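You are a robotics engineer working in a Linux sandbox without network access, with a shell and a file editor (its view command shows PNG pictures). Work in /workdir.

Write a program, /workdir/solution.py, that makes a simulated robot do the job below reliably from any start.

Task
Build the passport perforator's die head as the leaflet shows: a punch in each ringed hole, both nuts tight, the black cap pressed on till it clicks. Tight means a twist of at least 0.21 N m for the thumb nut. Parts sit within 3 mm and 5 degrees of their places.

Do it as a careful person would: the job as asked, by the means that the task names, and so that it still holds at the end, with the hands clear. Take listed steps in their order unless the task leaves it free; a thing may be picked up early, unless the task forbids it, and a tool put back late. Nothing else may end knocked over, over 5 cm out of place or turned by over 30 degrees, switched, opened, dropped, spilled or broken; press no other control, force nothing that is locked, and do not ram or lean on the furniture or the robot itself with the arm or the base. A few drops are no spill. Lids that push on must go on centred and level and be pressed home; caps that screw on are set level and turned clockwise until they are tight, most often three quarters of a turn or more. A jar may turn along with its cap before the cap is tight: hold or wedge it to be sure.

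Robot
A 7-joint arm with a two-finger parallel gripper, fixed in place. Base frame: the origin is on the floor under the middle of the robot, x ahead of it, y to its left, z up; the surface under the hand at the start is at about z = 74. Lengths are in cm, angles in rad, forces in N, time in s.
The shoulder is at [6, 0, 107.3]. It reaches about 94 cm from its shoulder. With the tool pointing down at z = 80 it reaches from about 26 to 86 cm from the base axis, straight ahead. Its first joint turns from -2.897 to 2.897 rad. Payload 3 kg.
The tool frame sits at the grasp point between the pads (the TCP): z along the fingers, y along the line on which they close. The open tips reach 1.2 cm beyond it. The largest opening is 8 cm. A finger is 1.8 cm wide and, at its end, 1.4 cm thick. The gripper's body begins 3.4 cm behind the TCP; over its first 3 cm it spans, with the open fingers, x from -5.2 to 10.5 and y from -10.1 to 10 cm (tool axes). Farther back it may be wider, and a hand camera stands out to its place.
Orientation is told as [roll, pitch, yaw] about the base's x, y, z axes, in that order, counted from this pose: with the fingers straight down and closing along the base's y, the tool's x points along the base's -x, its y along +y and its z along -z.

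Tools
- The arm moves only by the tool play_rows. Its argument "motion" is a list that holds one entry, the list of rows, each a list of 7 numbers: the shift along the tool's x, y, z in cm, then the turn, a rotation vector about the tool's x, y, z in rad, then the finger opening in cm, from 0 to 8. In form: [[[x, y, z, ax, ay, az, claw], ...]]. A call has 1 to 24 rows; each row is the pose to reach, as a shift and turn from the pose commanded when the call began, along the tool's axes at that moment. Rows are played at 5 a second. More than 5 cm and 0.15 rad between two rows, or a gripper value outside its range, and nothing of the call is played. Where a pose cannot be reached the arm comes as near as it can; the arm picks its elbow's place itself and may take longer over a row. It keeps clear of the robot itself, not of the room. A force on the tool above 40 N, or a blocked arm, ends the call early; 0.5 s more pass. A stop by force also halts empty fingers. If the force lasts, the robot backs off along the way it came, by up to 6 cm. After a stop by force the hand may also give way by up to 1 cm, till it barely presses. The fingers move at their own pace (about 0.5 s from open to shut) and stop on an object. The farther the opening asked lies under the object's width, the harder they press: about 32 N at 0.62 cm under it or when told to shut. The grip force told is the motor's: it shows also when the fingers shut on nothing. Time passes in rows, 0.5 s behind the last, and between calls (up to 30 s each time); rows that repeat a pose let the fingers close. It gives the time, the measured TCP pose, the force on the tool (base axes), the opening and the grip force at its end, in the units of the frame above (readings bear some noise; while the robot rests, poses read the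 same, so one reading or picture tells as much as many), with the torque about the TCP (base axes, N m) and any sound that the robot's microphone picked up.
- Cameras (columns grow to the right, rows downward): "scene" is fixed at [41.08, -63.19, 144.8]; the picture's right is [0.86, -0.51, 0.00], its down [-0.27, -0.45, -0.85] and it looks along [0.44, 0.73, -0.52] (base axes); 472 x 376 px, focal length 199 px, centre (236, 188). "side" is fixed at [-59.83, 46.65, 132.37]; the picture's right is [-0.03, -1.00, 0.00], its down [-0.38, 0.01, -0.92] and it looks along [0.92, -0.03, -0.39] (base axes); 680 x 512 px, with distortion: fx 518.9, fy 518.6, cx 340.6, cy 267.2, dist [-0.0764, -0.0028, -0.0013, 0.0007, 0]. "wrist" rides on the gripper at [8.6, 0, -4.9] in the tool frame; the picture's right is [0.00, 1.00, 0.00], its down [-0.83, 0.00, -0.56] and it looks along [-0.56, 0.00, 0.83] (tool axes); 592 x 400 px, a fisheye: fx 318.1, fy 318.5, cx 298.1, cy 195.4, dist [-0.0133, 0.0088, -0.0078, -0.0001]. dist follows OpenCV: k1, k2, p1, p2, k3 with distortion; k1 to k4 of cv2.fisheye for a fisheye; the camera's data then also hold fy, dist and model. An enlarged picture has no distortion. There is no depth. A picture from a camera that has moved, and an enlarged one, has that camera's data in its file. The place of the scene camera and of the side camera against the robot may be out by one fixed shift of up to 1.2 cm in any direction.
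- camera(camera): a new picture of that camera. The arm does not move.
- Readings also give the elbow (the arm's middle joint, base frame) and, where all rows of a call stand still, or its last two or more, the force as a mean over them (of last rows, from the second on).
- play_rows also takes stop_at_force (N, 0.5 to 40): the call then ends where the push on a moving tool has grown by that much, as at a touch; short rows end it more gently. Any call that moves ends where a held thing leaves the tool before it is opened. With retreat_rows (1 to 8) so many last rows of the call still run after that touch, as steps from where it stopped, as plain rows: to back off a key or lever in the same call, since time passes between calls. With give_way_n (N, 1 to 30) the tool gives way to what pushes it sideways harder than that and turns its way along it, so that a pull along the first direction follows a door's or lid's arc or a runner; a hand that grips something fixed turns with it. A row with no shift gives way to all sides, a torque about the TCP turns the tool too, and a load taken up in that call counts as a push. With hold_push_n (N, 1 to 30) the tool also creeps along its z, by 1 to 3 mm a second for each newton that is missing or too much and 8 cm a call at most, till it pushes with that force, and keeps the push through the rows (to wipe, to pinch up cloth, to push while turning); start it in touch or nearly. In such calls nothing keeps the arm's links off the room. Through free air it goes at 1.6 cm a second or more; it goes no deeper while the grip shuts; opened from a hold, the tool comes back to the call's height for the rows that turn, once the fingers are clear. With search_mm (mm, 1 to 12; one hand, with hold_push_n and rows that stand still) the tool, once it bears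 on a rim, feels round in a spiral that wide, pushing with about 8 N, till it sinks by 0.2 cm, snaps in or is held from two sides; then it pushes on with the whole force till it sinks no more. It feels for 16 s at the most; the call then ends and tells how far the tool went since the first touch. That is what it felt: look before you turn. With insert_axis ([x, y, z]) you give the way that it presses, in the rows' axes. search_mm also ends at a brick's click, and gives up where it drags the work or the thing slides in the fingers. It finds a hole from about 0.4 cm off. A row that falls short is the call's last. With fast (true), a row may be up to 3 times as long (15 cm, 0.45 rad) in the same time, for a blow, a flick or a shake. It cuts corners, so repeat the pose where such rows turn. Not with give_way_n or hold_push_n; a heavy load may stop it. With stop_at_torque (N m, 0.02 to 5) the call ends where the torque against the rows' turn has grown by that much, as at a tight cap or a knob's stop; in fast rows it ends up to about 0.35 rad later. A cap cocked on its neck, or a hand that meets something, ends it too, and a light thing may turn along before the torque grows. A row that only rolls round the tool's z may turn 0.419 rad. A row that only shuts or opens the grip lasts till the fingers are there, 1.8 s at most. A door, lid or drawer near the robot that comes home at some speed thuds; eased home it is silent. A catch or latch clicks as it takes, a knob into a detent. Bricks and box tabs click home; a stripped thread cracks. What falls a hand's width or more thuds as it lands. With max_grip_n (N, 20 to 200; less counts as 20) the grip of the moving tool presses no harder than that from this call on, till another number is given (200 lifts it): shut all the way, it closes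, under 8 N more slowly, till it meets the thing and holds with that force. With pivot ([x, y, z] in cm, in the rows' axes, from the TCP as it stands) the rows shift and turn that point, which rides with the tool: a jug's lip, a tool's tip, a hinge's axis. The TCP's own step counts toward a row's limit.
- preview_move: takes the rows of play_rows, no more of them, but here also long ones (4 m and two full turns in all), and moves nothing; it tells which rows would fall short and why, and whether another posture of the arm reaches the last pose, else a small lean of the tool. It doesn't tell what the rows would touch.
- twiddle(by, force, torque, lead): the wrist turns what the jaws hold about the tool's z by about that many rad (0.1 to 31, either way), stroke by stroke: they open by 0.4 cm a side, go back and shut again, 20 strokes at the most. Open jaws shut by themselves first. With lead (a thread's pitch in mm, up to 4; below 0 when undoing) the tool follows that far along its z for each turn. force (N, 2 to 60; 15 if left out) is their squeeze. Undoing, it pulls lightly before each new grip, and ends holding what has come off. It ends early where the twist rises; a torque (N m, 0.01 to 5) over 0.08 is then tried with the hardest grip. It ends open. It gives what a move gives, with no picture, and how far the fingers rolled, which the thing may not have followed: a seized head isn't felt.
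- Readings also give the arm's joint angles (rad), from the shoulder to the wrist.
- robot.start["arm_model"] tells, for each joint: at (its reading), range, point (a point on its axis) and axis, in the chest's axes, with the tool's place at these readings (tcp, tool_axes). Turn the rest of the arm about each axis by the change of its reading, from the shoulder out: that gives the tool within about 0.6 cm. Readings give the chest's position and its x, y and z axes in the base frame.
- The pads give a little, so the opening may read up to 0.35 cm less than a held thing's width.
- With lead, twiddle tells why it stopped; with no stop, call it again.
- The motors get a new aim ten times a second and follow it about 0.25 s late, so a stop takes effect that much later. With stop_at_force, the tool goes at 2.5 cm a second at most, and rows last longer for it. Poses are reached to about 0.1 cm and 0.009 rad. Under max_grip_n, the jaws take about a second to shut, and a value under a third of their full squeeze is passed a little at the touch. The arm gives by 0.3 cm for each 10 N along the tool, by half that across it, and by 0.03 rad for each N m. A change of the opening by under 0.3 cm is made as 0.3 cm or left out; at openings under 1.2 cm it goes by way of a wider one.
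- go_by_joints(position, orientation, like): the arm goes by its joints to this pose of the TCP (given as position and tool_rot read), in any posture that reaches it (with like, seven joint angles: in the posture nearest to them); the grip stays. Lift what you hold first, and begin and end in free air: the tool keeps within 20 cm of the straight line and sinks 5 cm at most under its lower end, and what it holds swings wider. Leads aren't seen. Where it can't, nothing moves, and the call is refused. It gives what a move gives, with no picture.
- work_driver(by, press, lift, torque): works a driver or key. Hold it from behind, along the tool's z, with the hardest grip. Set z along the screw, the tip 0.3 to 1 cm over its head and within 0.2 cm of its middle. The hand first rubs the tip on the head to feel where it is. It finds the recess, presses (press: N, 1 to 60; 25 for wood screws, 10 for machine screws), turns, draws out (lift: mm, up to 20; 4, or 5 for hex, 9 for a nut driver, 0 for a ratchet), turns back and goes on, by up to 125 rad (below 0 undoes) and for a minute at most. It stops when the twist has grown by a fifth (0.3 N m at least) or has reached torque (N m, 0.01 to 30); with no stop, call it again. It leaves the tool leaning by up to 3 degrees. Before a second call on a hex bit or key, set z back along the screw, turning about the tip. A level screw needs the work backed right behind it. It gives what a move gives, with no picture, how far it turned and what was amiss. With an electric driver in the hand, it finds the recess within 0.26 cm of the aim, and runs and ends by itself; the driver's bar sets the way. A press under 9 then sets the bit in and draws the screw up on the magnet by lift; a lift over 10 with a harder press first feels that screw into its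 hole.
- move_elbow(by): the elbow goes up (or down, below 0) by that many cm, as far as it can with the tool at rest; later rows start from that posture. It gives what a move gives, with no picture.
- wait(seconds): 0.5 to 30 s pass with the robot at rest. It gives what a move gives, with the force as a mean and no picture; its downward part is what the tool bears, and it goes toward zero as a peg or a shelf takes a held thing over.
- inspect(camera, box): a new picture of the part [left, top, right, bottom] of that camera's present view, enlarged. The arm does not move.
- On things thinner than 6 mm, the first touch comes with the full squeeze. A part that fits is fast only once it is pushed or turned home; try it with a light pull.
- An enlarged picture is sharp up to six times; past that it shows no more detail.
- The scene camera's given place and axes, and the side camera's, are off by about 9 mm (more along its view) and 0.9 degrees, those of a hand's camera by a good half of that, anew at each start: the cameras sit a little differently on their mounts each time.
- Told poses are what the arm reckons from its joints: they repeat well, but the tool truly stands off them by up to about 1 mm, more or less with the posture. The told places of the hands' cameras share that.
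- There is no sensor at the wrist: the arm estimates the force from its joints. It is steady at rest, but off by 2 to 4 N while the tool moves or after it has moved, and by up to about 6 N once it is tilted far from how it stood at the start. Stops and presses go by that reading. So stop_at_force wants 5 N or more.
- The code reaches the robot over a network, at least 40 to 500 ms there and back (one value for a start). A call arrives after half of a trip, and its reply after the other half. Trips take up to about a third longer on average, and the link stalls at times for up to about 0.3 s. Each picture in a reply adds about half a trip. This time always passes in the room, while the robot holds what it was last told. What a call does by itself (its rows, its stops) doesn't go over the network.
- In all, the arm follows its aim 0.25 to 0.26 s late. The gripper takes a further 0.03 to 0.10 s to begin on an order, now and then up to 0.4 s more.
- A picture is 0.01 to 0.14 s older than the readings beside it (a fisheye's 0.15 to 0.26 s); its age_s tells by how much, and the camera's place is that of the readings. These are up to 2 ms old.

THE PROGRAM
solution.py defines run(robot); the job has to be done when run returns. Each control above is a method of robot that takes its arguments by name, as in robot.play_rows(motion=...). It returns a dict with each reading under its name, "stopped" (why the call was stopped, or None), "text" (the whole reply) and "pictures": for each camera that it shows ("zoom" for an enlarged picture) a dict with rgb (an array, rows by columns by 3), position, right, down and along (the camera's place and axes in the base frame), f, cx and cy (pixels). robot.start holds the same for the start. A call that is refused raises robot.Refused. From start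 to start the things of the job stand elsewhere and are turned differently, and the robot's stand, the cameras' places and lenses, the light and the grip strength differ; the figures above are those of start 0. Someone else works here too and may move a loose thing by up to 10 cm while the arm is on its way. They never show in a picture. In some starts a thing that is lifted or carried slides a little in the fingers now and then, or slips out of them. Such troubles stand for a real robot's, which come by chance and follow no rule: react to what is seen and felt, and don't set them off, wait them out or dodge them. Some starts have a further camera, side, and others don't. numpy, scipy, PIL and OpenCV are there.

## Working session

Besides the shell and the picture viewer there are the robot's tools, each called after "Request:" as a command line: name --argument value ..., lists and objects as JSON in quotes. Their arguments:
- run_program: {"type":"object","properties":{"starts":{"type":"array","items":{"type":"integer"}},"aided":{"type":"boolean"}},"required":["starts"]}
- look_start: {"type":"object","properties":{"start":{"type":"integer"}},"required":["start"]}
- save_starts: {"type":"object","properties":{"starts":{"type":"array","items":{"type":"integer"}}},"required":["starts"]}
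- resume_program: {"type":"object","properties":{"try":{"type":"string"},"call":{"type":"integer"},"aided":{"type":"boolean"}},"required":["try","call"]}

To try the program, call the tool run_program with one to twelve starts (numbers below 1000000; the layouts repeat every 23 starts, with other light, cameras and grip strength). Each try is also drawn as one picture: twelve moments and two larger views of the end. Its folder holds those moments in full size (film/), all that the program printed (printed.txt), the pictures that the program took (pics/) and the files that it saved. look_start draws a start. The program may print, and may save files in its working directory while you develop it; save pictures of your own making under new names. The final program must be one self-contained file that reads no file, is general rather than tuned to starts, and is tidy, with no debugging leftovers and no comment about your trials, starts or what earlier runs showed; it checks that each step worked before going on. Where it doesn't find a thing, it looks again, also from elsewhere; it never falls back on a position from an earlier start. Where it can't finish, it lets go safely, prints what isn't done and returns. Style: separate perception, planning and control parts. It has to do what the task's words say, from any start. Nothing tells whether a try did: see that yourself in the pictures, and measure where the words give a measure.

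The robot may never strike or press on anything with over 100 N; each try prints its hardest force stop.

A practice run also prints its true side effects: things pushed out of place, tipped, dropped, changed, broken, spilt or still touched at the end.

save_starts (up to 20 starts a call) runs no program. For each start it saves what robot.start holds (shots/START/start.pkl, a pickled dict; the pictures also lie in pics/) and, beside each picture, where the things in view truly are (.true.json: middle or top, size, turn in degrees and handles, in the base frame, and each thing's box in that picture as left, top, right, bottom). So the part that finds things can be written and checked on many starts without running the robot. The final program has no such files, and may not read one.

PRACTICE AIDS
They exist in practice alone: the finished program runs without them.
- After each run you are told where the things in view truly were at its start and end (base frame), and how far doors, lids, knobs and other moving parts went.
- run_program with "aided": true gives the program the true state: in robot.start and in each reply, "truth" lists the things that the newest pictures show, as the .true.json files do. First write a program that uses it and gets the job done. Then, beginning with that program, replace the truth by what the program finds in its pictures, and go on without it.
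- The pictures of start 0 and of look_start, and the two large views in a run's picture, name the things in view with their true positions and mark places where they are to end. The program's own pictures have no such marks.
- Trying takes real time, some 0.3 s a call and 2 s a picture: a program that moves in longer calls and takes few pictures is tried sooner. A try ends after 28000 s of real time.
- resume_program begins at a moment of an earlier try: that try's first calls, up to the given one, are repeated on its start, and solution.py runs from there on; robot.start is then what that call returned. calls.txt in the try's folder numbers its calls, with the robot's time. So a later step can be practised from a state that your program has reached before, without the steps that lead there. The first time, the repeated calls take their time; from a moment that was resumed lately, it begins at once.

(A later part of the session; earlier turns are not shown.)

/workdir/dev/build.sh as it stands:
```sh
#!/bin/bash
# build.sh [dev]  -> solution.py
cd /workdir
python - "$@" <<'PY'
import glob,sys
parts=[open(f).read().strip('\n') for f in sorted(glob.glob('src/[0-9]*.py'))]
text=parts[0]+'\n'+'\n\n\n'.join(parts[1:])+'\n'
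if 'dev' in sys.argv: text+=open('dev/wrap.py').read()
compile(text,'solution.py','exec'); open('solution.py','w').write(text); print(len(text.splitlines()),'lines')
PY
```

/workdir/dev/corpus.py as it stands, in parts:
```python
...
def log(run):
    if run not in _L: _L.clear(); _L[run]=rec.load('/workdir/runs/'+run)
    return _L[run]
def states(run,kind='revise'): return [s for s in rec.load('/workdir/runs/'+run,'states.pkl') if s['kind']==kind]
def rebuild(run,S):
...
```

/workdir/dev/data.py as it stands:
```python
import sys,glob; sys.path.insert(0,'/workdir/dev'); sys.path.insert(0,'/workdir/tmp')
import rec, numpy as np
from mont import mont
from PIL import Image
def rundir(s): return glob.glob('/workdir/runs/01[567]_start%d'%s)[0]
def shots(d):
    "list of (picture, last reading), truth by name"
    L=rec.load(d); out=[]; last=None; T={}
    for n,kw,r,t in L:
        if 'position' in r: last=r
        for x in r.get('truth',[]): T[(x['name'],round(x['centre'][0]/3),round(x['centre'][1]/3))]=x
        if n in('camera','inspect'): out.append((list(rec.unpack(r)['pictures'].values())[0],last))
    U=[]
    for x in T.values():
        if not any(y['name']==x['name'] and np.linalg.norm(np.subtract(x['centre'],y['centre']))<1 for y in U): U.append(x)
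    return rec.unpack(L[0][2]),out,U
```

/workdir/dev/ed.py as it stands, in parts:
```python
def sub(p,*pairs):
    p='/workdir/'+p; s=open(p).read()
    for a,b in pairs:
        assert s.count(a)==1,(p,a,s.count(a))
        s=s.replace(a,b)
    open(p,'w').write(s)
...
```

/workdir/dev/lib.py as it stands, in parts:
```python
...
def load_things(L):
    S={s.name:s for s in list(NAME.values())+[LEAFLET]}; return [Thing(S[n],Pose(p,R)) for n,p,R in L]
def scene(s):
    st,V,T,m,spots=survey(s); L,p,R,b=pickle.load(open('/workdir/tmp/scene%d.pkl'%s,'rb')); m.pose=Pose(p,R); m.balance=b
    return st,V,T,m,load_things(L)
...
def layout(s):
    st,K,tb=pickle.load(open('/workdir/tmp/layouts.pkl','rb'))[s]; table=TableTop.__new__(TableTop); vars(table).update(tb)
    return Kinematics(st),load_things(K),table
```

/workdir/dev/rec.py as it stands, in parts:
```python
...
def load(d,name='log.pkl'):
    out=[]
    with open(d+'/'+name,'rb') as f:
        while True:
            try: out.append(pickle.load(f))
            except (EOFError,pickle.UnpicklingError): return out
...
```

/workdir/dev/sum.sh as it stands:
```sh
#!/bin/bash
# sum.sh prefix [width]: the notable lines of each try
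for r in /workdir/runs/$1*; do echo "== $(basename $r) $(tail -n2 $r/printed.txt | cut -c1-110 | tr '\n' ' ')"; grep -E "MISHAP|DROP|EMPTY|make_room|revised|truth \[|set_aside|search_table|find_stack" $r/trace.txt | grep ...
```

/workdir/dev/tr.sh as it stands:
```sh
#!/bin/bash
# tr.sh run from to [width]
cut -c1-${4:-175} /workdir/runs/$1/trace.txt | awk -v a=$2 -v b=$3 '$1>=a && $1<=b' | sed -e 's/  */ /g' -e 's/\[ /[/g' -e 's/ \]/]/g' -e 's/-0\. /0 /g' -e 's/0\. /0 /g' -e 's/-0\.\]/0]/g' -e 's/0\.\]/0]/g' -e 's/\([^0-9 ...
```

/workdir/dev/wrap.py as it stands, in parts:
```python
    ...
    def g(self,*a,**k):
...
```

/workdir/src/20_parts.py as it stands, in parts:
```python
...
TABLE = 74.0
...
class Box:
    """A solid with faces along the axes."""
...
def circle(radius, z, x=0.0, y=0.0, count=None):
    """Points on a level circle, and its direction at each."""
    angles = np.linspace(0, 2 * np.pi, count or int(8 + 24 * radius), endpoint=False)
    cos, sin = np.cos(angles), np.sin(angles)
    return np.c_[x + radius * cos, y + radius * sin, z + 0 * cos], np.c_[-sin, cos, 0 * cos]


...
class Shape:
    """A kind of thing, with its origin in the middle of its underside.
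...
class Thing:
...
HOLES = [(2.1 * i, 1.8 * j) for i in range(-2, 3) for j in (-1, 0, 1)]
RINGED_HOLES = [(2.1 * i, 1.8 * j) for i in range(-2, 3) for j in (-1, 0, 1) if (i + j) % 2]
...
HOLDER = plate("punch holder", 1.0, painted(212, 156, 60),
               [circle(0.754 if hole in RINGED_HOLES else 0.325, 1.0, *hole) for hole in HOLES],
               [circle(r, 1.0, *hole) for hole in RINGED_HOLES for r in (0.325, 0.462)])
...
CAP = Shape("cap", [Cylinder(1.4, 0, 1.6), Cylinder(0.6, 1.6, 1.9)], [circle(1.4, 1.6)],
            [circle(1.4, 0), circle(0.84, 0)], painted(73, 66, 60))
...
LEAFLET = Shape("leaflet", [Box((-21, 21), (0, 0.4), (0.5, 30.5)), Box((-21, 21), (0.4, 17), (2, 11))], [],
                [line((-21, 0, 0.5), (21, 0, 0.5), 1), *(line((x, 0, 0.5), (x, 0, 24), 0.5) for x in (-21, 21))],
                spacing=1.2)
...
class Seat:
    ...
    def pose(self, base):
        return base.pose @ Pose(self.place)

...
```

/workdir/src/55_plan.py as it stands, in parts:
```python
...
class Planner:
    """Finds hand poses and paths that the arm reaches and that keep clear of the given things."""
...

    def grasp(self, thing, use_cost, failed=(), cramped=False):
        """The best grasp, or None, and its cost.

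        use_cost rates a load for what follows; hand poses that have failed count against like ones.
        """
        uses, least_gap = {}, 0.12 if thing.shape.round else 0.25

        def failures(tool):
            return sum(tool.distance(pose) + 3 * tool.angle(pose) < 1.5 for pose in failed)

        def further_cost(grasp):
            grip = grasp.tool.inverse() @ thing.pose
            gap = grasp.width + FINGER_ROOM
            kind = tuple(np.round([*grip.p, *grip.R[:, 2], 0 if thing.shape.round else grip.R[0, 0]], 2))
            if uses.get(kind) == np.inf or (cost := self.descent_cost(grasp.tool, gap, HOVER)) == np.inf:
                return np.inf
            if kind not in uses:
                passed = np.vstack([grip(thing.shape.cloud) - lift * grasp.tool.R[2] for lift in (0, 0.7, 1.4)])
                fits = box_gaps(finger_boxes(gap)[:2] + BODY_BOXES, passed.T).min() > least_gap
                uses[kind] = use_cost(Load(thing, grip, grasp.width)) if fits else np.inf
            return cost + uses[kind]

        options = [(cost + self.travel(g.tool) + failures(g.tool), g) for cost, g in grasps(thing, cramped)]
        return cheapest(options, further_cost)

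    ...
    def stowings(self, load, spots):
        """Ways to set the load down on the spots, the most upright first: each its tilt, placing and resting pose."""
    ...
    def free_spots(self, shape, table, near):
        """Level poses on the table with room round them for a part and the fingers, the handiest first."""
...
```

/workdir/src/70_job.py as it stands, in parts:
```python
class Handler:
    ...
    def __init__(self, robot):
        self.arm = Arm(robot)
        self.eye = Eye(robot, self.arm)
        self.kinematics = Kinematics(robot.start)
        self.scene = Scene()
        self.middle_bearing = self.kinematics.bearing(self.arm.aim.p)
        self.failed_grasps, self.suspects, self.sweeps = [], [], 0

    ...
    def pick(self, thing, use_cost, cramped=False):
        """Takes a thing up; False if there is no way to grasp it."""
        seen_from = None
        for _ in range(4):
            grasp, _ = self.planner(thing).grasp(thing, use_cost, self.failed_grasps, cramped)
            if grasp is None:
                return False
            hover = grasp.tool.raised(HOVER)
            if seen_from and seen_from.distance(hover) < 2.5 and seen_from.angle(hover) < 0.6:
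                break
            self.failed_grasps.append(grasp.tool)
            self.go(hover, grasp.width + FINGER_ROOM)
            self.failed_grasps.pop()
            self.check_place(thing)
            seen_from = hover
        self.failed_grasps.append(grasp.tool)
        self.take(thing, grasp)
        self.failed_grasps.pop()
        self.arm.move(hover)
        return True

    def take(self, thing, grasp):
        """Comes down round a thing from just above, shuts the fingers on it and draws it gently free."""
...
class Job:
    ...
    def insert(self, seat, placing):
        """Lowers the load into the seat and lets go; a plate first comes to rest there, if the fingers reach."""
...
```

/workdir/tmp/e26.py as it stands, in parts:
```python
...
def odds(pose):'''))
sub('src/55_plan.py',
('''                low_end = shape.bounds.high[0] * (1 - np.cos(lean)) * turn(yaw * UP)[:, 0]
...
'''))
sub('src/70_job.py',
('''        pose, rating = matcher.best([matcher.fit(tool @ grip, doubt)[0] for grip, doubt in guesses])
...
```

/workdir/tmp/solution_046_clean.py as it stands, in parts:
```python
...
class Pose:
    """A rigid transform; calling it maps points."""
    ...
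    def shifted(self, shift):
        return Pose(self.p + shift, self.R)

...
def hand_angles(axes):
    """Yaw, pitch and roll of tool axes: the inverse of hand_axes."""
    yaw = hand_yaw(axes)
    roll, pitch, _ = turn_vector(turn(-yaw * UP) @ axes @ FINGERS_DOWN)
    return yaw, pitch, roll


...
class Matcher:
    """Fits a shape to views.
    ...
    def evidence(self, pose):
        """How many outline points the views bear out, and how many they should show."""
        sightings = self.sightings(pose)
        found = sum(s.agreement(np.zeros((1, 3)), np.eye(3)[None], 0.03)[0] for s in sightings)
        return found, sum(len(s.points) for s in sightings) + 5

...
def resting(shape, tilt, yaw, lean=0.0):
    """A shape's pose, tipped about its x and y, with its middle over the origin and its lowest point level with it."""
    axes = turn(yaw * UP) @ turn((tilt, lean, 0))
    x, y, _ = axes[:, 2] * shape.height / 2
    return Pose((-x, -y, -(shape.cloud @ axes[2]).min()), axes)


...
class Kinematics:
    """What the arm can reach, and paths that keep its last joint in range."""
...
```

View /workdir/tmp/a.png

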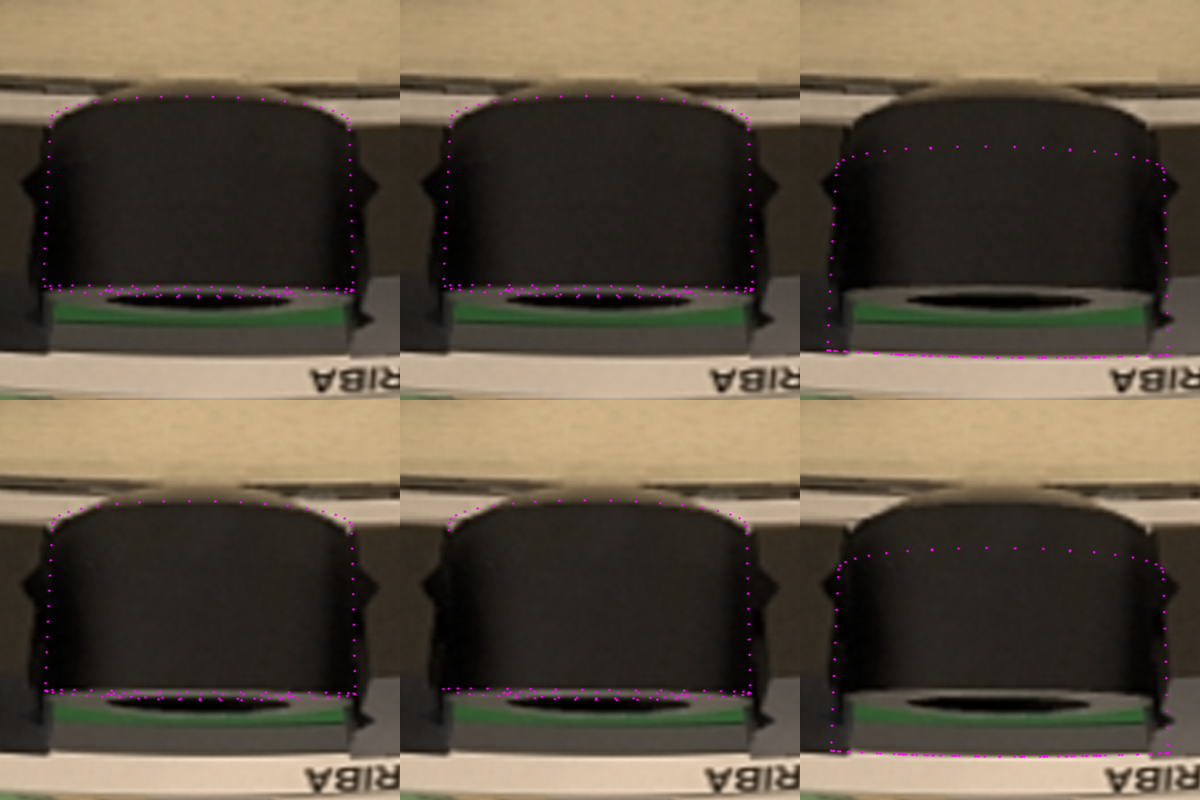

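```bash
cd /workdir && export OMP_NUM_THREADS=1 OPENBLAS_NUM_THREADS=1 && cp tmp/src_046/20_parts.py src/20_parts.py && python - <<'E'
import sys; sys.path.insert(0,'dev')
from ed import *
sub('src/70_job.py',("""        self.take(thing, grasp)
        self.failed_grasps.pop()
""","""        self.take(thing, grasp)
"""))
sub('src/55_plan.py',("failed=(), cramped","tried=(), cramped"),("hand poses that have failed count against like ones","hand poses that were tried count against like ones"),("def failures(tool)","def repeats(tool)"),("for pose in failed)","for pose in tried)"),("failures(g.tool)","repeats(g.tool)"))
E
sed -i 's/failed_grasps/tried_grasps/g' src/70_job.py; grep -n "tried" src/*.py | cut -c1-150; grep -c failed_grasps dev/wrap.py
cat > tmp/p13.py <<'E'
"grasps of an upside-down cap, tried again and again"
import sys; sys.path.insert(0,'/workdir/dev')
from corpus import *
run='046_start82'; S=[s for s in states(run) if s['n']>=414][0]; sc,V,T,m=rebuild(run,S); k=Kinematics(log(run)[0][2]); aim=Pose(*S['aim'])
th=Thing(CAP,resting(CAP,np.pi,0).shifted((38.11,33.46,TABLE))); P=Planner(k,[t for t in sc.things if t.shape is not CAP],aim)
spots=list(itertools.islice(P.free_spots(CAP,sc.table,th.middle),0,35,7)); tried=[]
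for i in range(3):
    t0=time.time(); g,c=P.grasp(th,lambda L:next((3*r for r,*_ in P.stowings(L,spots[:1])),np.inf),tried,True); tried.append(g.tool); print(np.round(hand_angles(g.tool.R),2),'%.2f'%c,'%.0fs'%(time.time()-t0),flush=True)
E
timeout 500 python tmp/p13.py
```

```text
src/55_plan.py:238:    def grasp(self, thing, use_cost, tried=(), cramped=False):
src/55_plan.py:241:        use_cost rates a load for what follows; hand poses that were tried count against like ones.
src/55_plan.py:246:            return sum(tool.distance(pose) + 3 * tool.angle(pose) < 1.5 for pose in tried)
src/60_arm.py:7:    """A step didn't work; it may be tried again after a look round the place, if one is given."""
src/70_job.py:14:        self.tried_grasps, self.suspects, self.sweeps = [], [], 0
src/70_job.py:172:            grasp, _ = self.planner(thing).grasp(thing, use_cost, self.tried_grasps, cramped)
src/70_job.py:178:            self.tried_grasps.append(grasp.tool)
src/70_job.py:180:            self.tried_grasps.pop()
src/70_job.py:183:        self.tried_grasps.append(grasp.tool)
0
[-2.36 -0.39  0.  ] 7.50 112s
[ 2.62 -0.35  0.  ] 7.50 111s
[ 0.87 -0.35 -0.  ] 7.53 93s
```

```bash
cd /workdir && cat dev/cfg.json && dev/build.sh && awk 'length>120' solution.py; rm -rf tmp/src_047; cp -r src tmp/src_047; cp solution.py tmp/solution_047_clean.py; dev/build.sh dev
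```

```text
{}
2480 lines
2687 lines
```

Request:
run_program --starts '[87,82,90,91,92,93,94,95,96,97]'

```text
start 87: the program ran to its end; ended at 920 s after 473 calls; force stops 0; side effects: none; picture: runs/047_start87/film.png
truly, at the start (base frame, cm): die shoe middle [58.8, 45.3, 78.5], turned 131.0 degrees; die plate middle [20.3, 50.7, 74.6], turned 80.0 degrees; punch holder middle [31.2, 62.9, 75.9], turned -56.0 degrees; backing plate middle [44.2, 75.5, 75.1], turned 77.0 degrees; die punch middle [55.1, 29.6, 75.9], turned 142.0 degrees; die punch middle [82.0, 2.0, 75.9], turned -6.0 degrees; die punch middle [82.2, 14.5, 75.9], turned -142.0 degrees; die punch middle [48.8, 33.9, 75.9], turned 85.0 degrees; die punch middle [66.8, 23.4, 75.9], turned -151.0 degrees; die punch middle [87.0, 19.3, 75.9], turned 171.0 degrees; die punch middle [52.7, 35.0, 75.9], turned 139.0 degrees; die punch middle [62.5, 17.4, 75.9], turned 42.0 degrees; urethane spring middle [42.7, 46.9, 75.2], turned -91.0 degrees; urethane spring middle [48.5, 28.5, 75.2], turned 25.0 degrees; thumb nut middle [50.9, 16.2, 74.7], turned -89.0 degrees; thumb nut middle [74.3, 8.9, 74.7], turned -150.0 degrees
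truly, at the end (base frame, cm): die shoe middle [58.7, 45.2, 78.5], turned 131.0 degrees; die plate middle [58.7, 45.2, 76.1], turned 131.0 degrees; punch holder middle [58.8, 45.3, 79.4], turned -49.0 degrees; backing plate middle [58.7, 45.3, 81.7], turned -49.0 degrees; die punch middle [57.3, 49.6, 79.0], turned 66.0 degrees; die punch middle [60.1, 43.7, 79.0], turned -57.0 degrees; die punch middle [60.2, 41.0, 79.0], turned -76.0 degrees; die punch middle [54.6, 47.2, 79.0], turned -26.0 degrees; die punch middle [60.1, 46.5, 79.0], turned -101.0 degrees; die punch middle [62.9, 43.4, 79.0], turned -14.0 degrees; die punch middle [57.4, 46.8, 79.0], turned 90.0 degrees; die punch middle [57.4, 44.1, 79.0], turned -130.0 degrees; urethane spring middle [63.4, 40.0, 77.6], turned -116.0 degrees; urethane spring middle [54.1, 50.5, 77.6], turned 35.0 degrees; thumb nut middle [54.1, 50.5, 82.2], turned 29.0 degrees; thumb nut middle [63.4, 40.0, 82.2], turned 98.0 degrees
The die head is built.
calls 473 sim 920 real 1490 cpu 117 drops 0 MB 221

start 82: the program ran to its end; ended at 1036 s after 462 calls; force stops 0; side effects: none; picture: runs/047_start82/film.png
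truly, at the start (base frame, cm): die shoe middle [33.4, 52.5, 78.5], turned 140.0 degrees; die plate middle [-0.6, 60.8, 75.3], turned 27.0 degrees; punch holder middle [13.7, 45.5, 74.5], turned 38.0 degrees; backing plate middle [11.9, 82.9, 76.2], turned 125.0 degrees; die punch middle [17.4, 40.4, 75.9], turned 142.0 degrees; die punch middle [24.6, 46.0, 75.9], turned 114.0 degrees; die punch middle [21.5, 35.0, 75.9], turned -69.0 degrees; die punch middle [66.2, 26.8, 75.9], turned 115.0 degrees; die punch middle [39.5, 41.2, 75.9], turned -65.0 degrees; die punch middle [58.4, 20.6, 75.9], turned -92.0 degrees; die punch middle [45.9, 17.1, 75.9], turned -160.0 degrees; die punch middle [41.0, 11.3, 75.9], turned 166.0 degrees; urethane spring middle [36.3, 38.4, 75.2], turned -157.0 degrees; urethane spring middle [62.8, 39.7, 75.2], turned -72.0 degrees; thumb nut middle [56.6, 16.3, 74.7], turned 61.0 degrees; thumb nut middle [53.4, 10.9, 74.7], turned -169.0 degrees
truly, at the end (base frame, cm): die shoe middle [33.4, 52.4, 78.5], turned 139.0 degrees; die plate middle [33.4, 52.5, 76.1], turned -40.0 degrees; punch holder middle [33.5, 52.4, 79.4], turned -40.0 degrees; backing plate middle [33.5, 52.4, 81.7], turned 139.0 degrees; die punch middle [35.1, 51.1, 79.0], turned 166.0 degrees; die punch middle [32.3, 51.1, 79.0], turned -46.0 degrees; die punch middle [35.5, 48.3, 79.0], turned -9.0 degrees; die punch middle [29.1, 53.7, 79.0], turned -157.0 degrees; die punch middle [31.8, 53.8, 79.0], turned -166.0 degrees; die punch middle [31.4, 56.5, 79.0], turned 62.0 degrees; die punch middle [34.6, 53.8, 79.0], turned -100.0 degrees; die punch middle [37.8, 51.1, 79.0], turned -75.0 degrees; urethane spring middle [28.1, 57.0, 77.6], turned -129.0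 degrees; urethane spring middle [38.8, 47.9, 77.6], turned -49.0 degrees; thumb nut middle [38.8, 47.9, 82.2], turned -45.0 degrees; thumb nut middle [28.1, 57.0, 82.2], turned -28.0 degrees
The die head is built.
calls 462 sim 1036 real 1596 cpu 150 drops 0 MB 207

start 90: the program ran to its end; ended at 938 s after 430 calls; force stops 0; side effects: none; picture: runs/047_start90/film.png
truly, at the start (base frame, cm): die shoe middle [41.7, 43.7, 78.5], turned 141.0 degrees; die plate middle [14.5, 43.7, 75.1], turned 143.0 degrees; punch holder middle [24.1, 55.1, 75.9], turned -37.0 degrees; backing plate middle [29.8, 71.5, 74.8], turned -14.0 degrees; die punch middle [39.6, 25.7, 75.9], turned 165.0 degrees; die punch middle [79.3, 24.0, 75.9], turned -100.0 degrees; die punch middle [46.1, 23.4, 75.9], turned 121.0 degrees; die punch middle [59.1, 36.6, 75.9], turned 119.0 degrees; die punch middle [51.3, 13.2, 75.9], turned -81.0 degrees; die punch middle [59.7, 15.6, 75.9], turned -32.0 degrees; die punch middle [83.2, 14.0, 75.9], turned 37.0 degrees; die punch middle [51.1, 28.4, 75.9], turned 3.0 degrees; urethane spring middle [30.6, 26.7, 75.2], turned 121.0 degrees; urethane spring middle [36.8, 19.2, 75.2], turned 153.0 degrees; thumb nut middle [72.1, 30.6, 74.7], turned -20.0 degrees; thumb nut middle [84.7, 21.4, 74.7], turned 129.0 degrees
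truly, at the end (base frame, cm): die shoe middle [41.7, 43.6, 78.5], turned 141.0 degrees; die plate middle [41.8, 43.6, 76.1], turned 141.0 degrees; punch holder middle [41.8, 43.6, 79.4], turned -39.0 degrees; backing plate middle [41.8, 43.6, 81.7], turned -39.0 degrees; die punch middle [37.4, 44.9, 79.0], turned -174.0 degrees; die punch middle [43.9, 39.6, 79.0], turned -12.0 degrees; die punch middle [39.7, 47.6, 79.0], turned 142.0 degrees; die punch middle [43.4, 42.3, 79.0], turned 98.0 degrees; die punch middle [40.1, 44.9, 79.0], turned -98.0 degrees; die punch middle [42.9, 45.0, 79.0], turned -30.0 degrees; die punch middle [46.2, 42.4, 79.0], turned 78.0 degrees; die punch middle [40.7, 42.2, 79.0], turned 58.0 degrees; urethane spring middle [47.1, 39.2, 77.6], turned 120.0 degrees; urethane spring middle [36.3, 48.0, 77.6], turned -170.0 degrees; thumb nut middle [36.3, 48.0, 82.2], turned 47.0 degrees; thumb nut middle [47.2, 39.2, 82.2], turned -2.0 degrees
The die head is built.
calls 430 sim 938 real 1549 cpu 106 drops 0 MB 212

start 91: the program ran to its end; ended at 992 s after 447 calls; force stops 0; side effects: none; picture: runs/047_start91/film.png
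truly, at the start (base frame, cm): die shoe middle [56.9, 36.0, 78.5], turned -46.0 degrees; die plate middle [39.5, 28.9, 75.0], turned -113.0 degrees; punch holder middle [32.9, 52.5, 75.9], turned -62.0 degrees; backing plate middle [43.5, 62.2, 75.8], turned -155.0 degrees; die punch middle [83.7, 24.8, 75.9], turned -149.0 degrees; die punch middle [46.9, 48.7, 75.9], turned -58.0 degrees; die punch middle [74.7, 3.2, 75.9], turned -104.0 degrees; die punch middle [43.0, 19.9, 75.9], turned -14.0 degrees; die punch middle [51.7, 12.9, 75.9], turned -178.0 degrees; die punch middle [62.6, 40.7, 75.9], turned 122.0 degrees; die punch middle [90.3, 15.1, 75.9], turned 36.0 degrees; die punch middle [69.2, 4.1, 75.9], turned -29.0 degrees; urethane spring middle [49.8, 17.0, 75.2], turned 115.0 degrees; urethane spring middle [70.0, 30.8, 75.2], turned -39.0 degrees; thumb nut middle [45.6, 34.4, 75.0], turned -96.0 degrees; thumb nut middle [60.4, 10.6, 74.7], turned 16.0 degrees
truly, at the end (base frame, cm): die shoe middle [56.9, 36.0, 78.5], turned -46.0 degrees; die plate middle [56.9, 36.0, 76.1], turned -46.0 degrees; punch holder middle [56.9, 36.0, 79.4], turned -46.0 degrees; backing plate middle [56.9, 36.0, 81.7], turned 134.0 degrees; thumb nut middle [52.1, 41.0, 82.2], turned -28.0 degrees; thumb nut middle [61.7, 30.9, 82.2], turned -26.0 degrees; strike cap middle [56.9, 36.0, 82.4], turned 114.0 degrees; leaflet middle [71.3, 50.1, 87.3], turned -45.0 degrees; punch block middle [74.2, 17.7, 75.2], turned -45.0 degrees; die plate rest middle [32.9, 52.5, 74.7], turned -62.0 degrees
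The die head is built.
calls 447 sim 992 real 1548 cpu 141 drops 0 MB 198

start 92: the program ran to its end; ended at 871 s after 444 calls; force stops 0; side effects: none; picture: runs/047_start92/film.png
truly, at the start (base frame, cm): die shoe middle [41.6, 42.2, 78.5], turned 136.0 degrees; die plate middle [33.6, 30.8, 74.3], turned -66.0 degrees; punch holder middle [18.3, 58.4, 75.5], turned 86.0 degrees; backing plate middle [25.2, 81.6, 75.9], turned -8.0 degrees; die punch middle [65.2, 18.5, 75.9], turned 161.0 degrees; die punch middle [49.4, 53.2, 75.9], turned -46.0 degrees; die punch middle [58.1, 48.2, 75.9], turned 131.0 degrees; die punch middle [69.1, 17.6, 75.9], turned 11.0 degrees; die punch middle [49.4, 25.3, 75.9], turned 96.0 degrees; die punch middle [46.3, 18.9, 75.9], turned 146.0 degrees; die punch middle [82.4, 34.1, 75.9], turned 5.0 degrees; die punch middle [57.0, 42.2, 75.9], turned -122.0 degrees; urethane spring middle [28.5, 50.4, 75.2], turned -178.0 degrees; urethane spring middle [53.9, 36.6, 75.2], turned 28.0 degrees; thumb nut middle [80.7, 28.9, 74.7], turned -3.0 degrees; thumb nut middle [59.2, 23.8, 74.7], turned 130.0 degrees
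truly, at the end (base frame, cm): die shoe middle [41.4, 42.1, 78.5], turned 135.0 degrees; die plate middle [41.5, 42.1, 76.1], turned -44.0 degrees; punch holder middle [41.4, 42.1, 79.4], turned -44.0 degrees; backing plate middle [41.4, 42.1, 81.7], turned -44.0 degrees; thumb nut middle [46.4, 37.2, 82.2], turned -103.0 degrees; thumb nut middle [36.4, 47.0, 82.2], turned -148.0 degrees; strike cap middle [41.4, 42.1, 82.4], turned 140.0 degrees; leaflet middle [67.0, 59.9, 87.3], turned -47.0 degrees; punch block middle [67.2, 31.8, 75.2], turned -45.0 degrees; die plate rest middle [25.2, 68.4, 74.7], turned -45.0 degrees
The die head is built.
calls 444 sim 871 real 1495 cpu 110 drops 0 MB 201

start 93: the program ran to its end; ended at 851 s after 426 calls; force stops 0; side effects: none; picture: runs/047_start93/film.png
truly, at the start (base frame, cm): die shoe middle [24.6, 44.4, 78.5], turned -178.0 degrees; die plate middle [7.5, 53.9, 75.1], turned 43.0 degrees; punch holder middle [12.6, 71.2, 75.9], turned -45.0 degrees; backing plate middle [3.2, 70.7, 76.2], turned 136.0 degrees; die punch middle [64.2, 34.8, 75.9], turned -35.0 degrees; die punch middle [60.1, 31.1, 75.9], turned -77.0 degrees; die punch middle [70.5, 42.0, 75.9], turned 98.0 degrees; die punch middle [74.3, 50.4, 75.9], turned -2.0 degrees; die punch middle [33.7, 24.0, 75.9], turned 152.0 degrees; die punch middle [41.2, 36.5, 75.9], turned 130.0 degrees; die punch middle [46.5, 36.1, 75.9], turned -36.0 degrees; die punch middle [33.4, 64.6, 75.9], turned -78.0 degrees; urethane spring middle [42.5, 14.6, 75.2], turned 150.0 degrees; urethane spring middle [34.6, 56.4, 75.2], turned 178.0 degrees; thumb nut middle [48.1, 26.1, 74.7], turned 154.0 degrees; thumb nut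 middle [62.5, 24.0, 74.7], turned 9.0 degrees
truly, at the end (base frame, cm): die shoe middle [24.6, 44.4, 78.5], turned -178.0 degrees; die plate middle [24.6, 44.5, 76.1], turned 2.0 degrees; punch holder middle [24.6, 44.4, 79.4], turned 2.0 degrees; backing plate middle [24.6, 44.4, 81.7], turned -178.0 degrees; die punch middle [24.6, 46.1, 79.0], turned -19.0 degrees; die punch middle [24.7, 42.6, 79.0], turned 138.0 degrees; die punch middle [28.9, 42.7, 79.0], turned -41.0 degrees; die punch middle [28.7, 46.3, 79.0], turned 43.0 degrees; die punch middle [20.5, 42.4, 79.0], turned -167.0 degrees; die punch middle [20.4, 46.1, 79.0], turned 118.0 degrees; die punch middle [22.5, 44.4, 79.0], turned 58.0 degrees; die punch middle [26.7, 44.4, 79.0], turned -74.0 degrees; urethane spring middle [31.7, 44.6, 77.6], turned -171.0 degrees; urethane spring middle [17.6, 44.2, 77.6], turned -166.0 degrees; thumb nut middle [31.6, 44.6, 82.2], turned 174.0 degrees; thumb nut middle [17.6, 44.2, 82.2], turned -16.0 degrees
The die head is built.
calls 426 sim 851 real 1374 cpu 121 drops 0 MB 215

start 94: the program ran to its end; ended at 858 s after 436 calls; force stops 0; side effects: none; picture: runs/047_start94/film.png
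truly, at the start (base frame, cm): die shoe middle [49.7, 37.4, 78.5], turned -148.0 degrees; die plate middle [20.8, 47.3, 75.1], turned 93.0 degrees; punch holder middle [28.5, 57.5, 75.9], turned -37.0 degrees; backing plate middle [33.7, 64.6, 76.2], turned -37.0 degrees; die punch middle [75.8, 7.2, 75.9], turned -135.0 degrees; die punch middle [49.2, 53.8, 75.9], turned -109.0 degrees; die punch middle [41.3, 43.8, 75.9], turned -17.0 degrees; die punch middle [40.1, 21.2, 75.9], turned -48.0 degrees; die punch middle [78.4, 10.0, 75.9], turned 118.0 degrees; die punch middle [68.9, 33.6, 75.9], turned 27.0 degrees; die punch middle [52.8, 26.2, 75.9], turned -167.0 degrees; die punch middle [61.4, 21.6, 75.9], turned -57.0 degrees; urethane spring middle [58.2, 18.6, 75.2], turned 159.0 degrees; urethane spring middle [52.2, 14.0, 75.2], turned 127.0 degrees; thumb nut middle [58.5, 32.7, 74.7], turned 180.0 degrees; thumb nut middle [65.4, 14.9, 74.7], turned 119.0 degrees
truly, at the end (base frame, cm): die shoe middle [49.7, 37.4, 78.5], turned -148.0 degrees; die plate middle [49.7, 37.3, 76.1], turned 32.0 degrees; punch holder middle [49.7, 37.3, 79.4], turned -147.0 degrees; backing plate middle [49.8, 37.4, 81.7], turned 32.0 degrees; die punch middle [47.9, 36.2, 79.0], turned 114.0 degrees; die punch middle [50.6, 35.8, 79.0], turned -14.0 degrees; die punch middle [51.5, 38.5, 79.0], turned -103.0 degrees; die punch middle [52.3, 41.1, 79.0], turned -32.0 degrees; die punch middle [47.1, 33.5, 79.0], turned 130.0 degrees; die punch middle [45.1, 36.6, 79.0], turned 60.0 degrees; die punch middle [54.2, 38.1, 79.0], turned -137.0 degrees; die punch middle [48.7, 38.9, 79.0], turned -13.0 degrees; urethane spring middle [43.8, 33.6, 77.6], turned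 -174.0 degrees; urethane spring middle [55.7, 41.1, 77.6], turned 149.0 degrees; thumb nut middle [43.8, 33.6, 82.2], turned 148.0 degrees; thumb nut middle [55.7, 41.1, 82.2], turned 114.0 degrees
The die head is built.
calls 436 sim 858 real 1401 cpu 122 drops 0 MB 212

start 95: the program ran to its end; ended at 895 s after 435 calls; force stops 0; side effects: none; picture: runs/047_start95/film.png
truly, at the start (base frame, cm): die shoe middle [39.7, 35.7, 78.5], turned -116.0 degrees; die plate middle [20.0, 58.4, 75.6], turned -32.0 degrees; punch holder middle [34.4, 48.5, 74.5], turned 56.0 degrees; backing plate middle [27.4, 77.7, 76.2], turned -10.0 degrees; die punch middle [59.4, 45.1, 75.9], turned -123.0 degrees; die punch middle [73.0, 21.9, 75.9], turned 26.0 degrees; die punch middle [80.8, 40.7, 75.9], turned -146.0 degrees; die punch middle [68.8, 18.0, 75.9], turned -40.0 degrees; die punch middle [51.3, 32.6, 75.9], turned -120.0 degrees; die punch middle [67.8, 39.9, 75.9], turned -148.0 degrees; die punch middle [58.1, 21.6, 75.9], turned -96.0 degrees; die punch middle [49.9, 28.0, 75.9], turned -129.0 degrees; urethane spring middle [44.5, 56.9, 75.2], turned -161.0 degrees; urethane spring middle [60.7, 13.2, 75.2], turned 138.0 degrees; thumb nut middle [50.4, 22.1, 74.7], turned 147.0 degrees; thumb nut middle [54.6, 43.8, 74.7], turned -95.0 degrees
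truly, at the end (base frame, cm): die shoe middle [39.7, 35.7, 78.5], turned -115.0 degrees; die plate middle [39.7, 35.7, 76.1], turned -116.0 degrees; punch holder middle [39.7, 35.7, 79.4], turned 65.0 degrees; backing plate middle [39.7, 35.7, 81.7], turned -115.0 degrees; urethane spring middle [36.7, 29.3, 77.6], turned 177.0 degrees; urethane spring middle [42.7, 42.0, 77.6], turned 177.0 degrees; thumb nut middle [42.6, 42.0, 82.3], turned -102.0 degrees; thumb nut middle [36.7, 29.4, 82.2], turned -142.0 degrees; strike cap middle [39.7, 35.7, 82.5], turned -51.0 degrees; punch block middle [67.2, 31.8, 75.2], turned -45.0 degrees; leaflet middle [63.5, 63.8, 87.3], turned -45.0 degrees; die plate rest middle [25.2, 70.2, 74.7], turned -37.0 degrees
The die head is built.
calls 435 sim 895 real 1448 cpu 118 drops 0 MB 208

start 96: the program ran to its end; ended at 1019 s after 465 calls; force stops 0; side effects: none; picture: runs/047_start96/film.png
truly, at the start (base frame, cm): die shoe middle [46.4, 43.6, 78.5], turned 132.0 degrees; die plate middle [37.4, 31.6, 74.3], turned -94.0 degrees; punch holder middle [25.0, 58.4, 75.9], turned -69.0 degrees; backing plate middle [34.7, 66.5, 76.2], turned -49.0 degrees; die punch middle [28.9, 39.8, 75.9], turned -110.0 degrees; die punch middle [82.9, 18.6, 75.9], turned -69.0 degrees; die punch middle [81.6, 25.4, 75.9], turned -25.0 degrees; die punch middle [47.2, 63.5, 75.9], turned 113.0 degrees; die punch middle [71.0, 20.4, 75.9], turned -31.0 degrees; die punch middle [55.5, 28.5, 75.9], turned 171.0 degrees; die punch middle [62.4, 46.0, 75.9], turned -141.0 degrees; die punch middle [74.0, 23.7, 75.9], turned -95.0 degrees; urethane spring middle [52.8, 52.2, 75.2], turned 154.0 degrees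; urethane spring middle [54.3, 48.1, 75.2], turned -136.0 degrees; thumb nut middle [56.1, 22.3, 74.7], turned 130.0 degrees; thumb nut middle [53.0, 11.0, 74.7], turned 82.0 degrees
truly, at the end (base frame, cm): die shoe middle [46.4, 43.4, 78.5], turned 132.0 degrees; die plate middle [46.4, 43.4, 76.1], turned -48.0 degrees; punch holder middle [46.3, 43.5, 79.4], turned -48.0 degrees; backing plate middle [46.4, 43.5, 81.7], turned -48.0 degrees; thumb nut middle [51.1, 38.2, 82.2], turned -85.0 degrees; thumb nut middle [41.8, 48.7, 82.2], turned -167.0 degrees; strike cap middle [46.4, 43.5, 82.4], turned 60.0 degrees; leaflet middle [64.2, 64.3, 87.3], turned -45.0 degrees; punch block middle [67.2, 31.8, 75.2], turned -45.0 degrees; die plate rest middle [29.7, 61.2, 74.7], turned -38.0 degrees
The die head is built.
calls 465 sim 1019 real 1569 cpu 120 drops 0 MB 209

start 97: the program ran to its end; ended at 865 s after 454 calls; force stops 0; side effects: none; picture: runs/047_start97/film.png
truly, at the start (base frame, cm): die shoe middle [57.0, 34.5, 78.5], turned -39.0 degrees; die plate middle [27.1, 37.7, 74.3], turned -54.0 degrees; punch holder middle [43.4, 75.6, 74.5], turned 25.0 degrees; backing plate middle [53.5, 55.2, 75.8], turned -44.0 degrees; die punch middle [65.3, 25.3, 75.9], turned -45.0 degrees; die punch middle [43.7, 36.0, 75.9], turned 123.0 degrees; die punch middle [69.1, 34.2, 75.9], turned -99.0 degrees; die punch middle [73.8, -1.9, 75.9], turned -34.0 degrees; die punch middle [53.3, 15.5, 75.9], turned 147.0 degrees; die punch middle [58.9, 19.0, 75.9], turned 171.0 degrees; die punch middle [65.2, 39.8, 75.9], turned 37.0 degrees; die punch middle [49.8, 24.3, 75.9], turned 128.0 degrees; urethane spring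 middle [55.3, 9.4, 75.2], turned 76.0 degrees; urethane spring middle [83.5, 27.0, 75.2], turned -58.0 degrees; thumb nut middle [65.3, 15.4, 74.7], turned -135.0 degrees; thumb nut middle [75.9, 9.3, 74.7], turned 81.0 degrees
truly, at the end (base frame, cm): die shoe middle [57.0, 34.5, 78.5], turned -39.0 degrees; die plate middle [57.0, 34.5, 76.1], turned -39.0 degrees; punch holder middle [57.0, 34.5, 79.4], turned -39.0 degrees; backing plate middle [56.9, 34.5, 81.7], turned -38.0 degrees; die punch middle [55.8, 33.2, 79.0], turned -46.0 degrees; die punch middle [58.6, 33.2, 79.0], turned 76.0 degrees; die punch middle [52.5, 35.8, 79.0], turned -102.0 degrees; die punch middle [55.3, 35.9, 79.0], turned -51.0 degrees; die punch middle [61.4, 33.4, 79.0], turned -173.0 degrees; die punch middle [58.0, 35.9, 79.0], turned -121.0 degrees; die punch middle [54.8, 38.5, 79.0], turned 3.0 degrees; die punch middle [59.1, 30.5, 79.0], turned 133.0 degrees; urethane spring middle [51.5, 38.8, 77.6], turned 106.0 degrees; urethane spring middle [62.5, 30.1, 77.6], turned -44.0 degrees; thumb nut middle [51.5, 38.8, 82.2], turned -97.0 degrees; thumb nut middle [62.4, 30.1, 82.2], turned 11.0 degrees
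The die head is built.
calls 454 sim 865 real 1388 cpu 112 drops 0 MB 208
```

```bash
cd /workdir && export OMP_NUM_THREADS=1 OPENBLAS_NUM_THREADS=1 && dev/sum.sh 047 120 7 | grep -v "^[0-9]* new *$" | sed 's/The die head.*//' ; grep -h "drag_free\|wiped" runs/047_start87/trace.txt | cut -c1-150; grep " scene " runs/047_start92/trace.txt | grep -o "leaflet@[^T]*T"; ls shots/0 2>/dev/null | head; grep -l leaflet shots/0/pics/*.true.json start0/pics/*.json 2>/dev/null | head -3
cat > tmp/r1.py <<'E'
"ring evidence per hole of the holder on all layouts"
import sys; sys.path.insert(0,'/workdir/dev')
from lib import *
RING=Shape('ring',[Box((-.3,.3),(-.3,.3),(-.5,-.1))],[circle(.754,0)])
for s in range(23):
    st,V,T,m,K=scene(s); h=next(t for t in K if t.shape is HOLDER); O=[t for t in K if t is not h]; r={}
    for hole in HOLES:
        f,e=Matcher(RING,V,O).evidence(h.pose@Pose((*hole,1.0))); r[hole]=f/e
    print(s,'%.2f/%.2f'%(min(r[x] for x in RINGED_HOLES),max(v for x,v in r.items() if x not in RINGED_HOLES)),end=' | ',flush=True)
E
timeout 400 python tmp/r1.py
```

```text
== 047_start82 
45 MISHAP the die plate slipped out of the fingers
56 new die plate@[-0.41 60.73 74.88]T0.24 err
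196 MISHAP the punch slipped out of the fingers
207 new punch@[24.7 45.93 74.] err
== 047_start87 
266 MISHAP the punch isn't in its seat
276 revised: gone punch@[54.64 47.24 77.05] | new punch@[56.62 48.7 80.09]T1.45 err
== 047_start90 
== 047_start91 
45 MISHAP the die plate slipped out of the fingers
56 revised: gone thumb nut@[45.53 34.49 74.] | new die plate@[39.61 28.95 73.99] err thumb nut@[48.38 32.59 74.] err
== 047_start92 
116 MISHAP the punch holder doesn't go home
== 047_start93 
== 047_start94 
403 MISHAP the cap isn't in its place
412 new cap@[45.44 18.88 74.] err
== 047_start95 
== 047_start96 
141 MISHAP the punch slipped out of the fingers
151 new punch@[83.11 18.41 74.] err
306 MISHAP the thumb nut slipped out of the fingers
316 new thumb nut@[55.89 21.59 74.] err
== 047_start97 
107 MISHAP the stack isn't in its place
118 MISHAP the stack isn't in its place
leaflet@[59.81 53.21 74.  ]T
pics
start.pkl
0 0.82/0.10 | 1 0.83/0.09 | 2 0.87/0.08 | 3 0.84/0.04 | 4 0.88/0.03 | 5 0.69/0.13 | 6 0.88/0.08 | 7 0.89/0.07 | 8 0.88/0.07 | 9 0.86/0.02 | 10 0.79/0.05 | 11 0.86/0.02 | 12 0.87/0.08 | 13 0.89/0.06 | 14 0.69/0.06 | 15 0.71/0.06 | 16 0.91/0.06 | 17 0.71/0.04 | 18 0.83/0.09 | 19 0.80/0.06 | 20 0.90/0.07 | 21 0.83/0.05 | 22 0.89/0.05 | 
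```

```bash
cd /workdir && dev/tr.sh 047_start97 100 132 170 | grep -v "went\|load " | head -30; python - <<'E'
import json,glob
for f in sorted(glob.glob('/workdir/shots/0/pics/*.true.json'))+sorted(glob.glob('/workdir/shots/0/*.true.json')):
    J=json.load(open(f)); J=J if isinstance(J,list) else next(v for v in J.values() if isinstance(v,list))
    print(f[-22:],len(J),[x for x in J if 'leaf' in x['name']])
import sys; sys.path.insert(0,'/workdir/dev')
from lib import *
for s in (0,): k,K,t=layout(s); print([(t.pose.p,np.degrees(t.pose.yaw)) for t in K if t.shape is LEAFLET])
for run in ('047_start92',):
    S=rec.load('/workdir/runs/'+run,'states.pkl')[1]; print([(t.pose.p,np.degrees(t.pose.yaw)) for t in load_things(S['things']) if t.shape is LEAFLET])
E
```

```text
 100 200.4 fit punch holder .83 d [.01 -.06 .01] [0 0 0] err 
 100 200.4 > take punch holder@[43.35 75.53 73.99] w5.6 [43.35 75.53 75.59]/[.43 -.45 0]
 102 206.0 feel e [.02 -.01 0] 
 103 207.5 fingers .0 5.58
 104 209.9 feel e [.02 -.01 .01] 
 105 211.1 > sight punch holder[0 0 4.9]
 107 216.4 fit stack .00 d [0 0 0] [0 0 0] err 
 107 216.4 MISHAP the stack isn't in its place
 107 216.4 > recover [56.99 34.62 78.4]
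 108 217.7 > look_round [56.99 34.62 78.4]
 116 232.9 fit stack .59 d [-.02 -.08 .03] [0 0 -.01] err 
 116 232.9 stack die shoe [56.96 34.55 74.03] 2.463 err 
 116 232.9 chk spring .57 d [.05 -.02 0] [0 0 0] err 
 116 232.9 chk spring .66 d [-.02 .01 0] [0 0 0] err 
 116 232.9 fit punch .50 d [.01 -.05 0] [0 0 0] err 
 116 232.9 fit punch .48 d [.03 -.04 0] [0 0 0] err 
 116 232.9 fit punch .60 d [-.01 .01 0] [0 0 0] err 
 116 232.9 revised: gone | new | missing []
 116 232.9 > fill punch holder[0 0 4.9]
 116 232.9 > sight punch holder[0 0 4.9]
 118 238.4 fit stack .00 d [0 0 0] [0 0 0] err 
 118 238.4 MISHAP the stack isn't in its place
 118 238.4 > recover [56.96 34.55 78.46]
 119 239.8 > look_round [56.96 34.55 78.46]
 127 256.6 fit stack .58 d [-.01 0 .03] [0 0 0] err 
 127 256.6 stack die shoe [56.95 34.55 74.03] 2.464 err 
 127 256.6 chk spring .55 d [.04 -.02 0] [0 0 0] err 
 127 256.6 chk spring .66 d [-.04 0 0] [0 0 0] err 
 127 256.6 fit punch .54 d [.02 0 0] [0 0 0] err 
 127 256.6 fit punch .54 d [.04 -.02 0] [0 0 0] err 
cs/000_scene.true.json 16 []
ics/000_side.true.json 16 []
cs/000_wrist.true.json 16 []
[(array([59.798, 53.125, 74.   ]), np.float64(-46.51986929883237))]
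[(array([59.81 , 53.213, 74.   ]), np.float64(-46.48768712585282))]
```

```bash
cd /workdir && dev/tr.sh 047_start97 105 140 190 | grep "went\|sight\|= \|fit stack\|insert\|confirm" | sed -n '1,2p;8,11p;17,30p'; python dev/pic.py 047_start97 107,118,129 0.8 2>&1 | tail -2; cat dev/pic.py | cut -c1-200
```

```text
 105 211.1 > sight punch holder[0 0 4.9]
 106 216.4 went [59.89 38.08 86.13]/[-.67 -.44 0] e [.08 -.05 -.04] q [-.38 1.85 -.36 1.68]
 116 232.9 fit stack .59 d [-.02 -.08 .03] [0 0 -.01] err 
 116 232.9 > sight punch holder[0 0 4.9]
 117 238.4 went [59.69 38.1 86.19]/[2.47 -.44 0] e [-.04 .01 -.02] q [.4 1.63 .18 -2.06]
 118 238.4 fit stack .00 d [0 0 0] [0 0 0] err 
 127 256.6 > sight punch holder[0 0 4.9]
 128 260.3 went [62.67 41.49 86.25]/[-.68 -.44 0] e [.03 -.03 .04] q [-.36 1.65 -.29 1.63]
 129 260.3 fit stack .57 d [-.04 -.03 -.01] [0 0 0] err 
 129 260.3 = drop .00 [56.94 34.5 78.89]/[0 0 -.68] grip [.74 0 1.4]/[0 .44 0]
 129 260.3 > insert punch holder[0 0 4.9] drop .00 [56.94 34.5 78.89]/[0 0 -.68]
 136 272.8 > confirm punch holder[0 0 4.9] punch holder@[56.93 34.5 78.9]
 137 272.8 fit stack .71 d [.03 -.03 -.01] [0 0 0] err 
 138 276.7 went [69.15 34.23 83.61]/[-.52 0 0] e [.04 .02 -.09] q [-.07 1.47 .07 .98]
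"pic.py run call[,call...] [scale]: montage of the pictures of those calls with the fits made on them -> tmp/a.png"
import sys; sys.path.insert(0,'/workdir/dev')
from lib import *
d=glob.glob('/workdir/runs/'+sys.argv[1]+'*')[0]; L=rec.load(d); calls=[int(c) for c in sys.argv[2].split(',')]; scale=float(sys.argv[3]) if len(sys.argv)>3 else 1
S={s.name:s for s in list(NAME.values())+[LEAFLET]}; F=[]
with open(d+'/fits.pkl','rb') as f:
    while True:
        try: F.append(pickle.load(f))
        except EOFError: break
st=rec.unpack(L[1][2]); m=Mount(toolpose(L[0][2]),st['pictures']['wrist']); ims=[]
for c in calls:
    last=[r for n,kw,r,t in L[:c] if 'position' in r][-1]; p=list(rec.unpack(L[c][2])['pictures'].values())[0]; v=View(p,toolpose(last),last['finger_gap'],m); T=[]
    for f in F:
        if c in f['views'] and f['shape'] in S and 'n' not in sys.argv[4:]: m.pose=Pose(*f['mount'][:2]); T.append(Thing(S[f['shape']],Pose(*f['pose'])))
    ims.append(draw(v,T,scale))
mont(ims,'/workdir/tmp/a.png',2 if len(ims)>1 else 1,1,[str(c) for c in calls])
```

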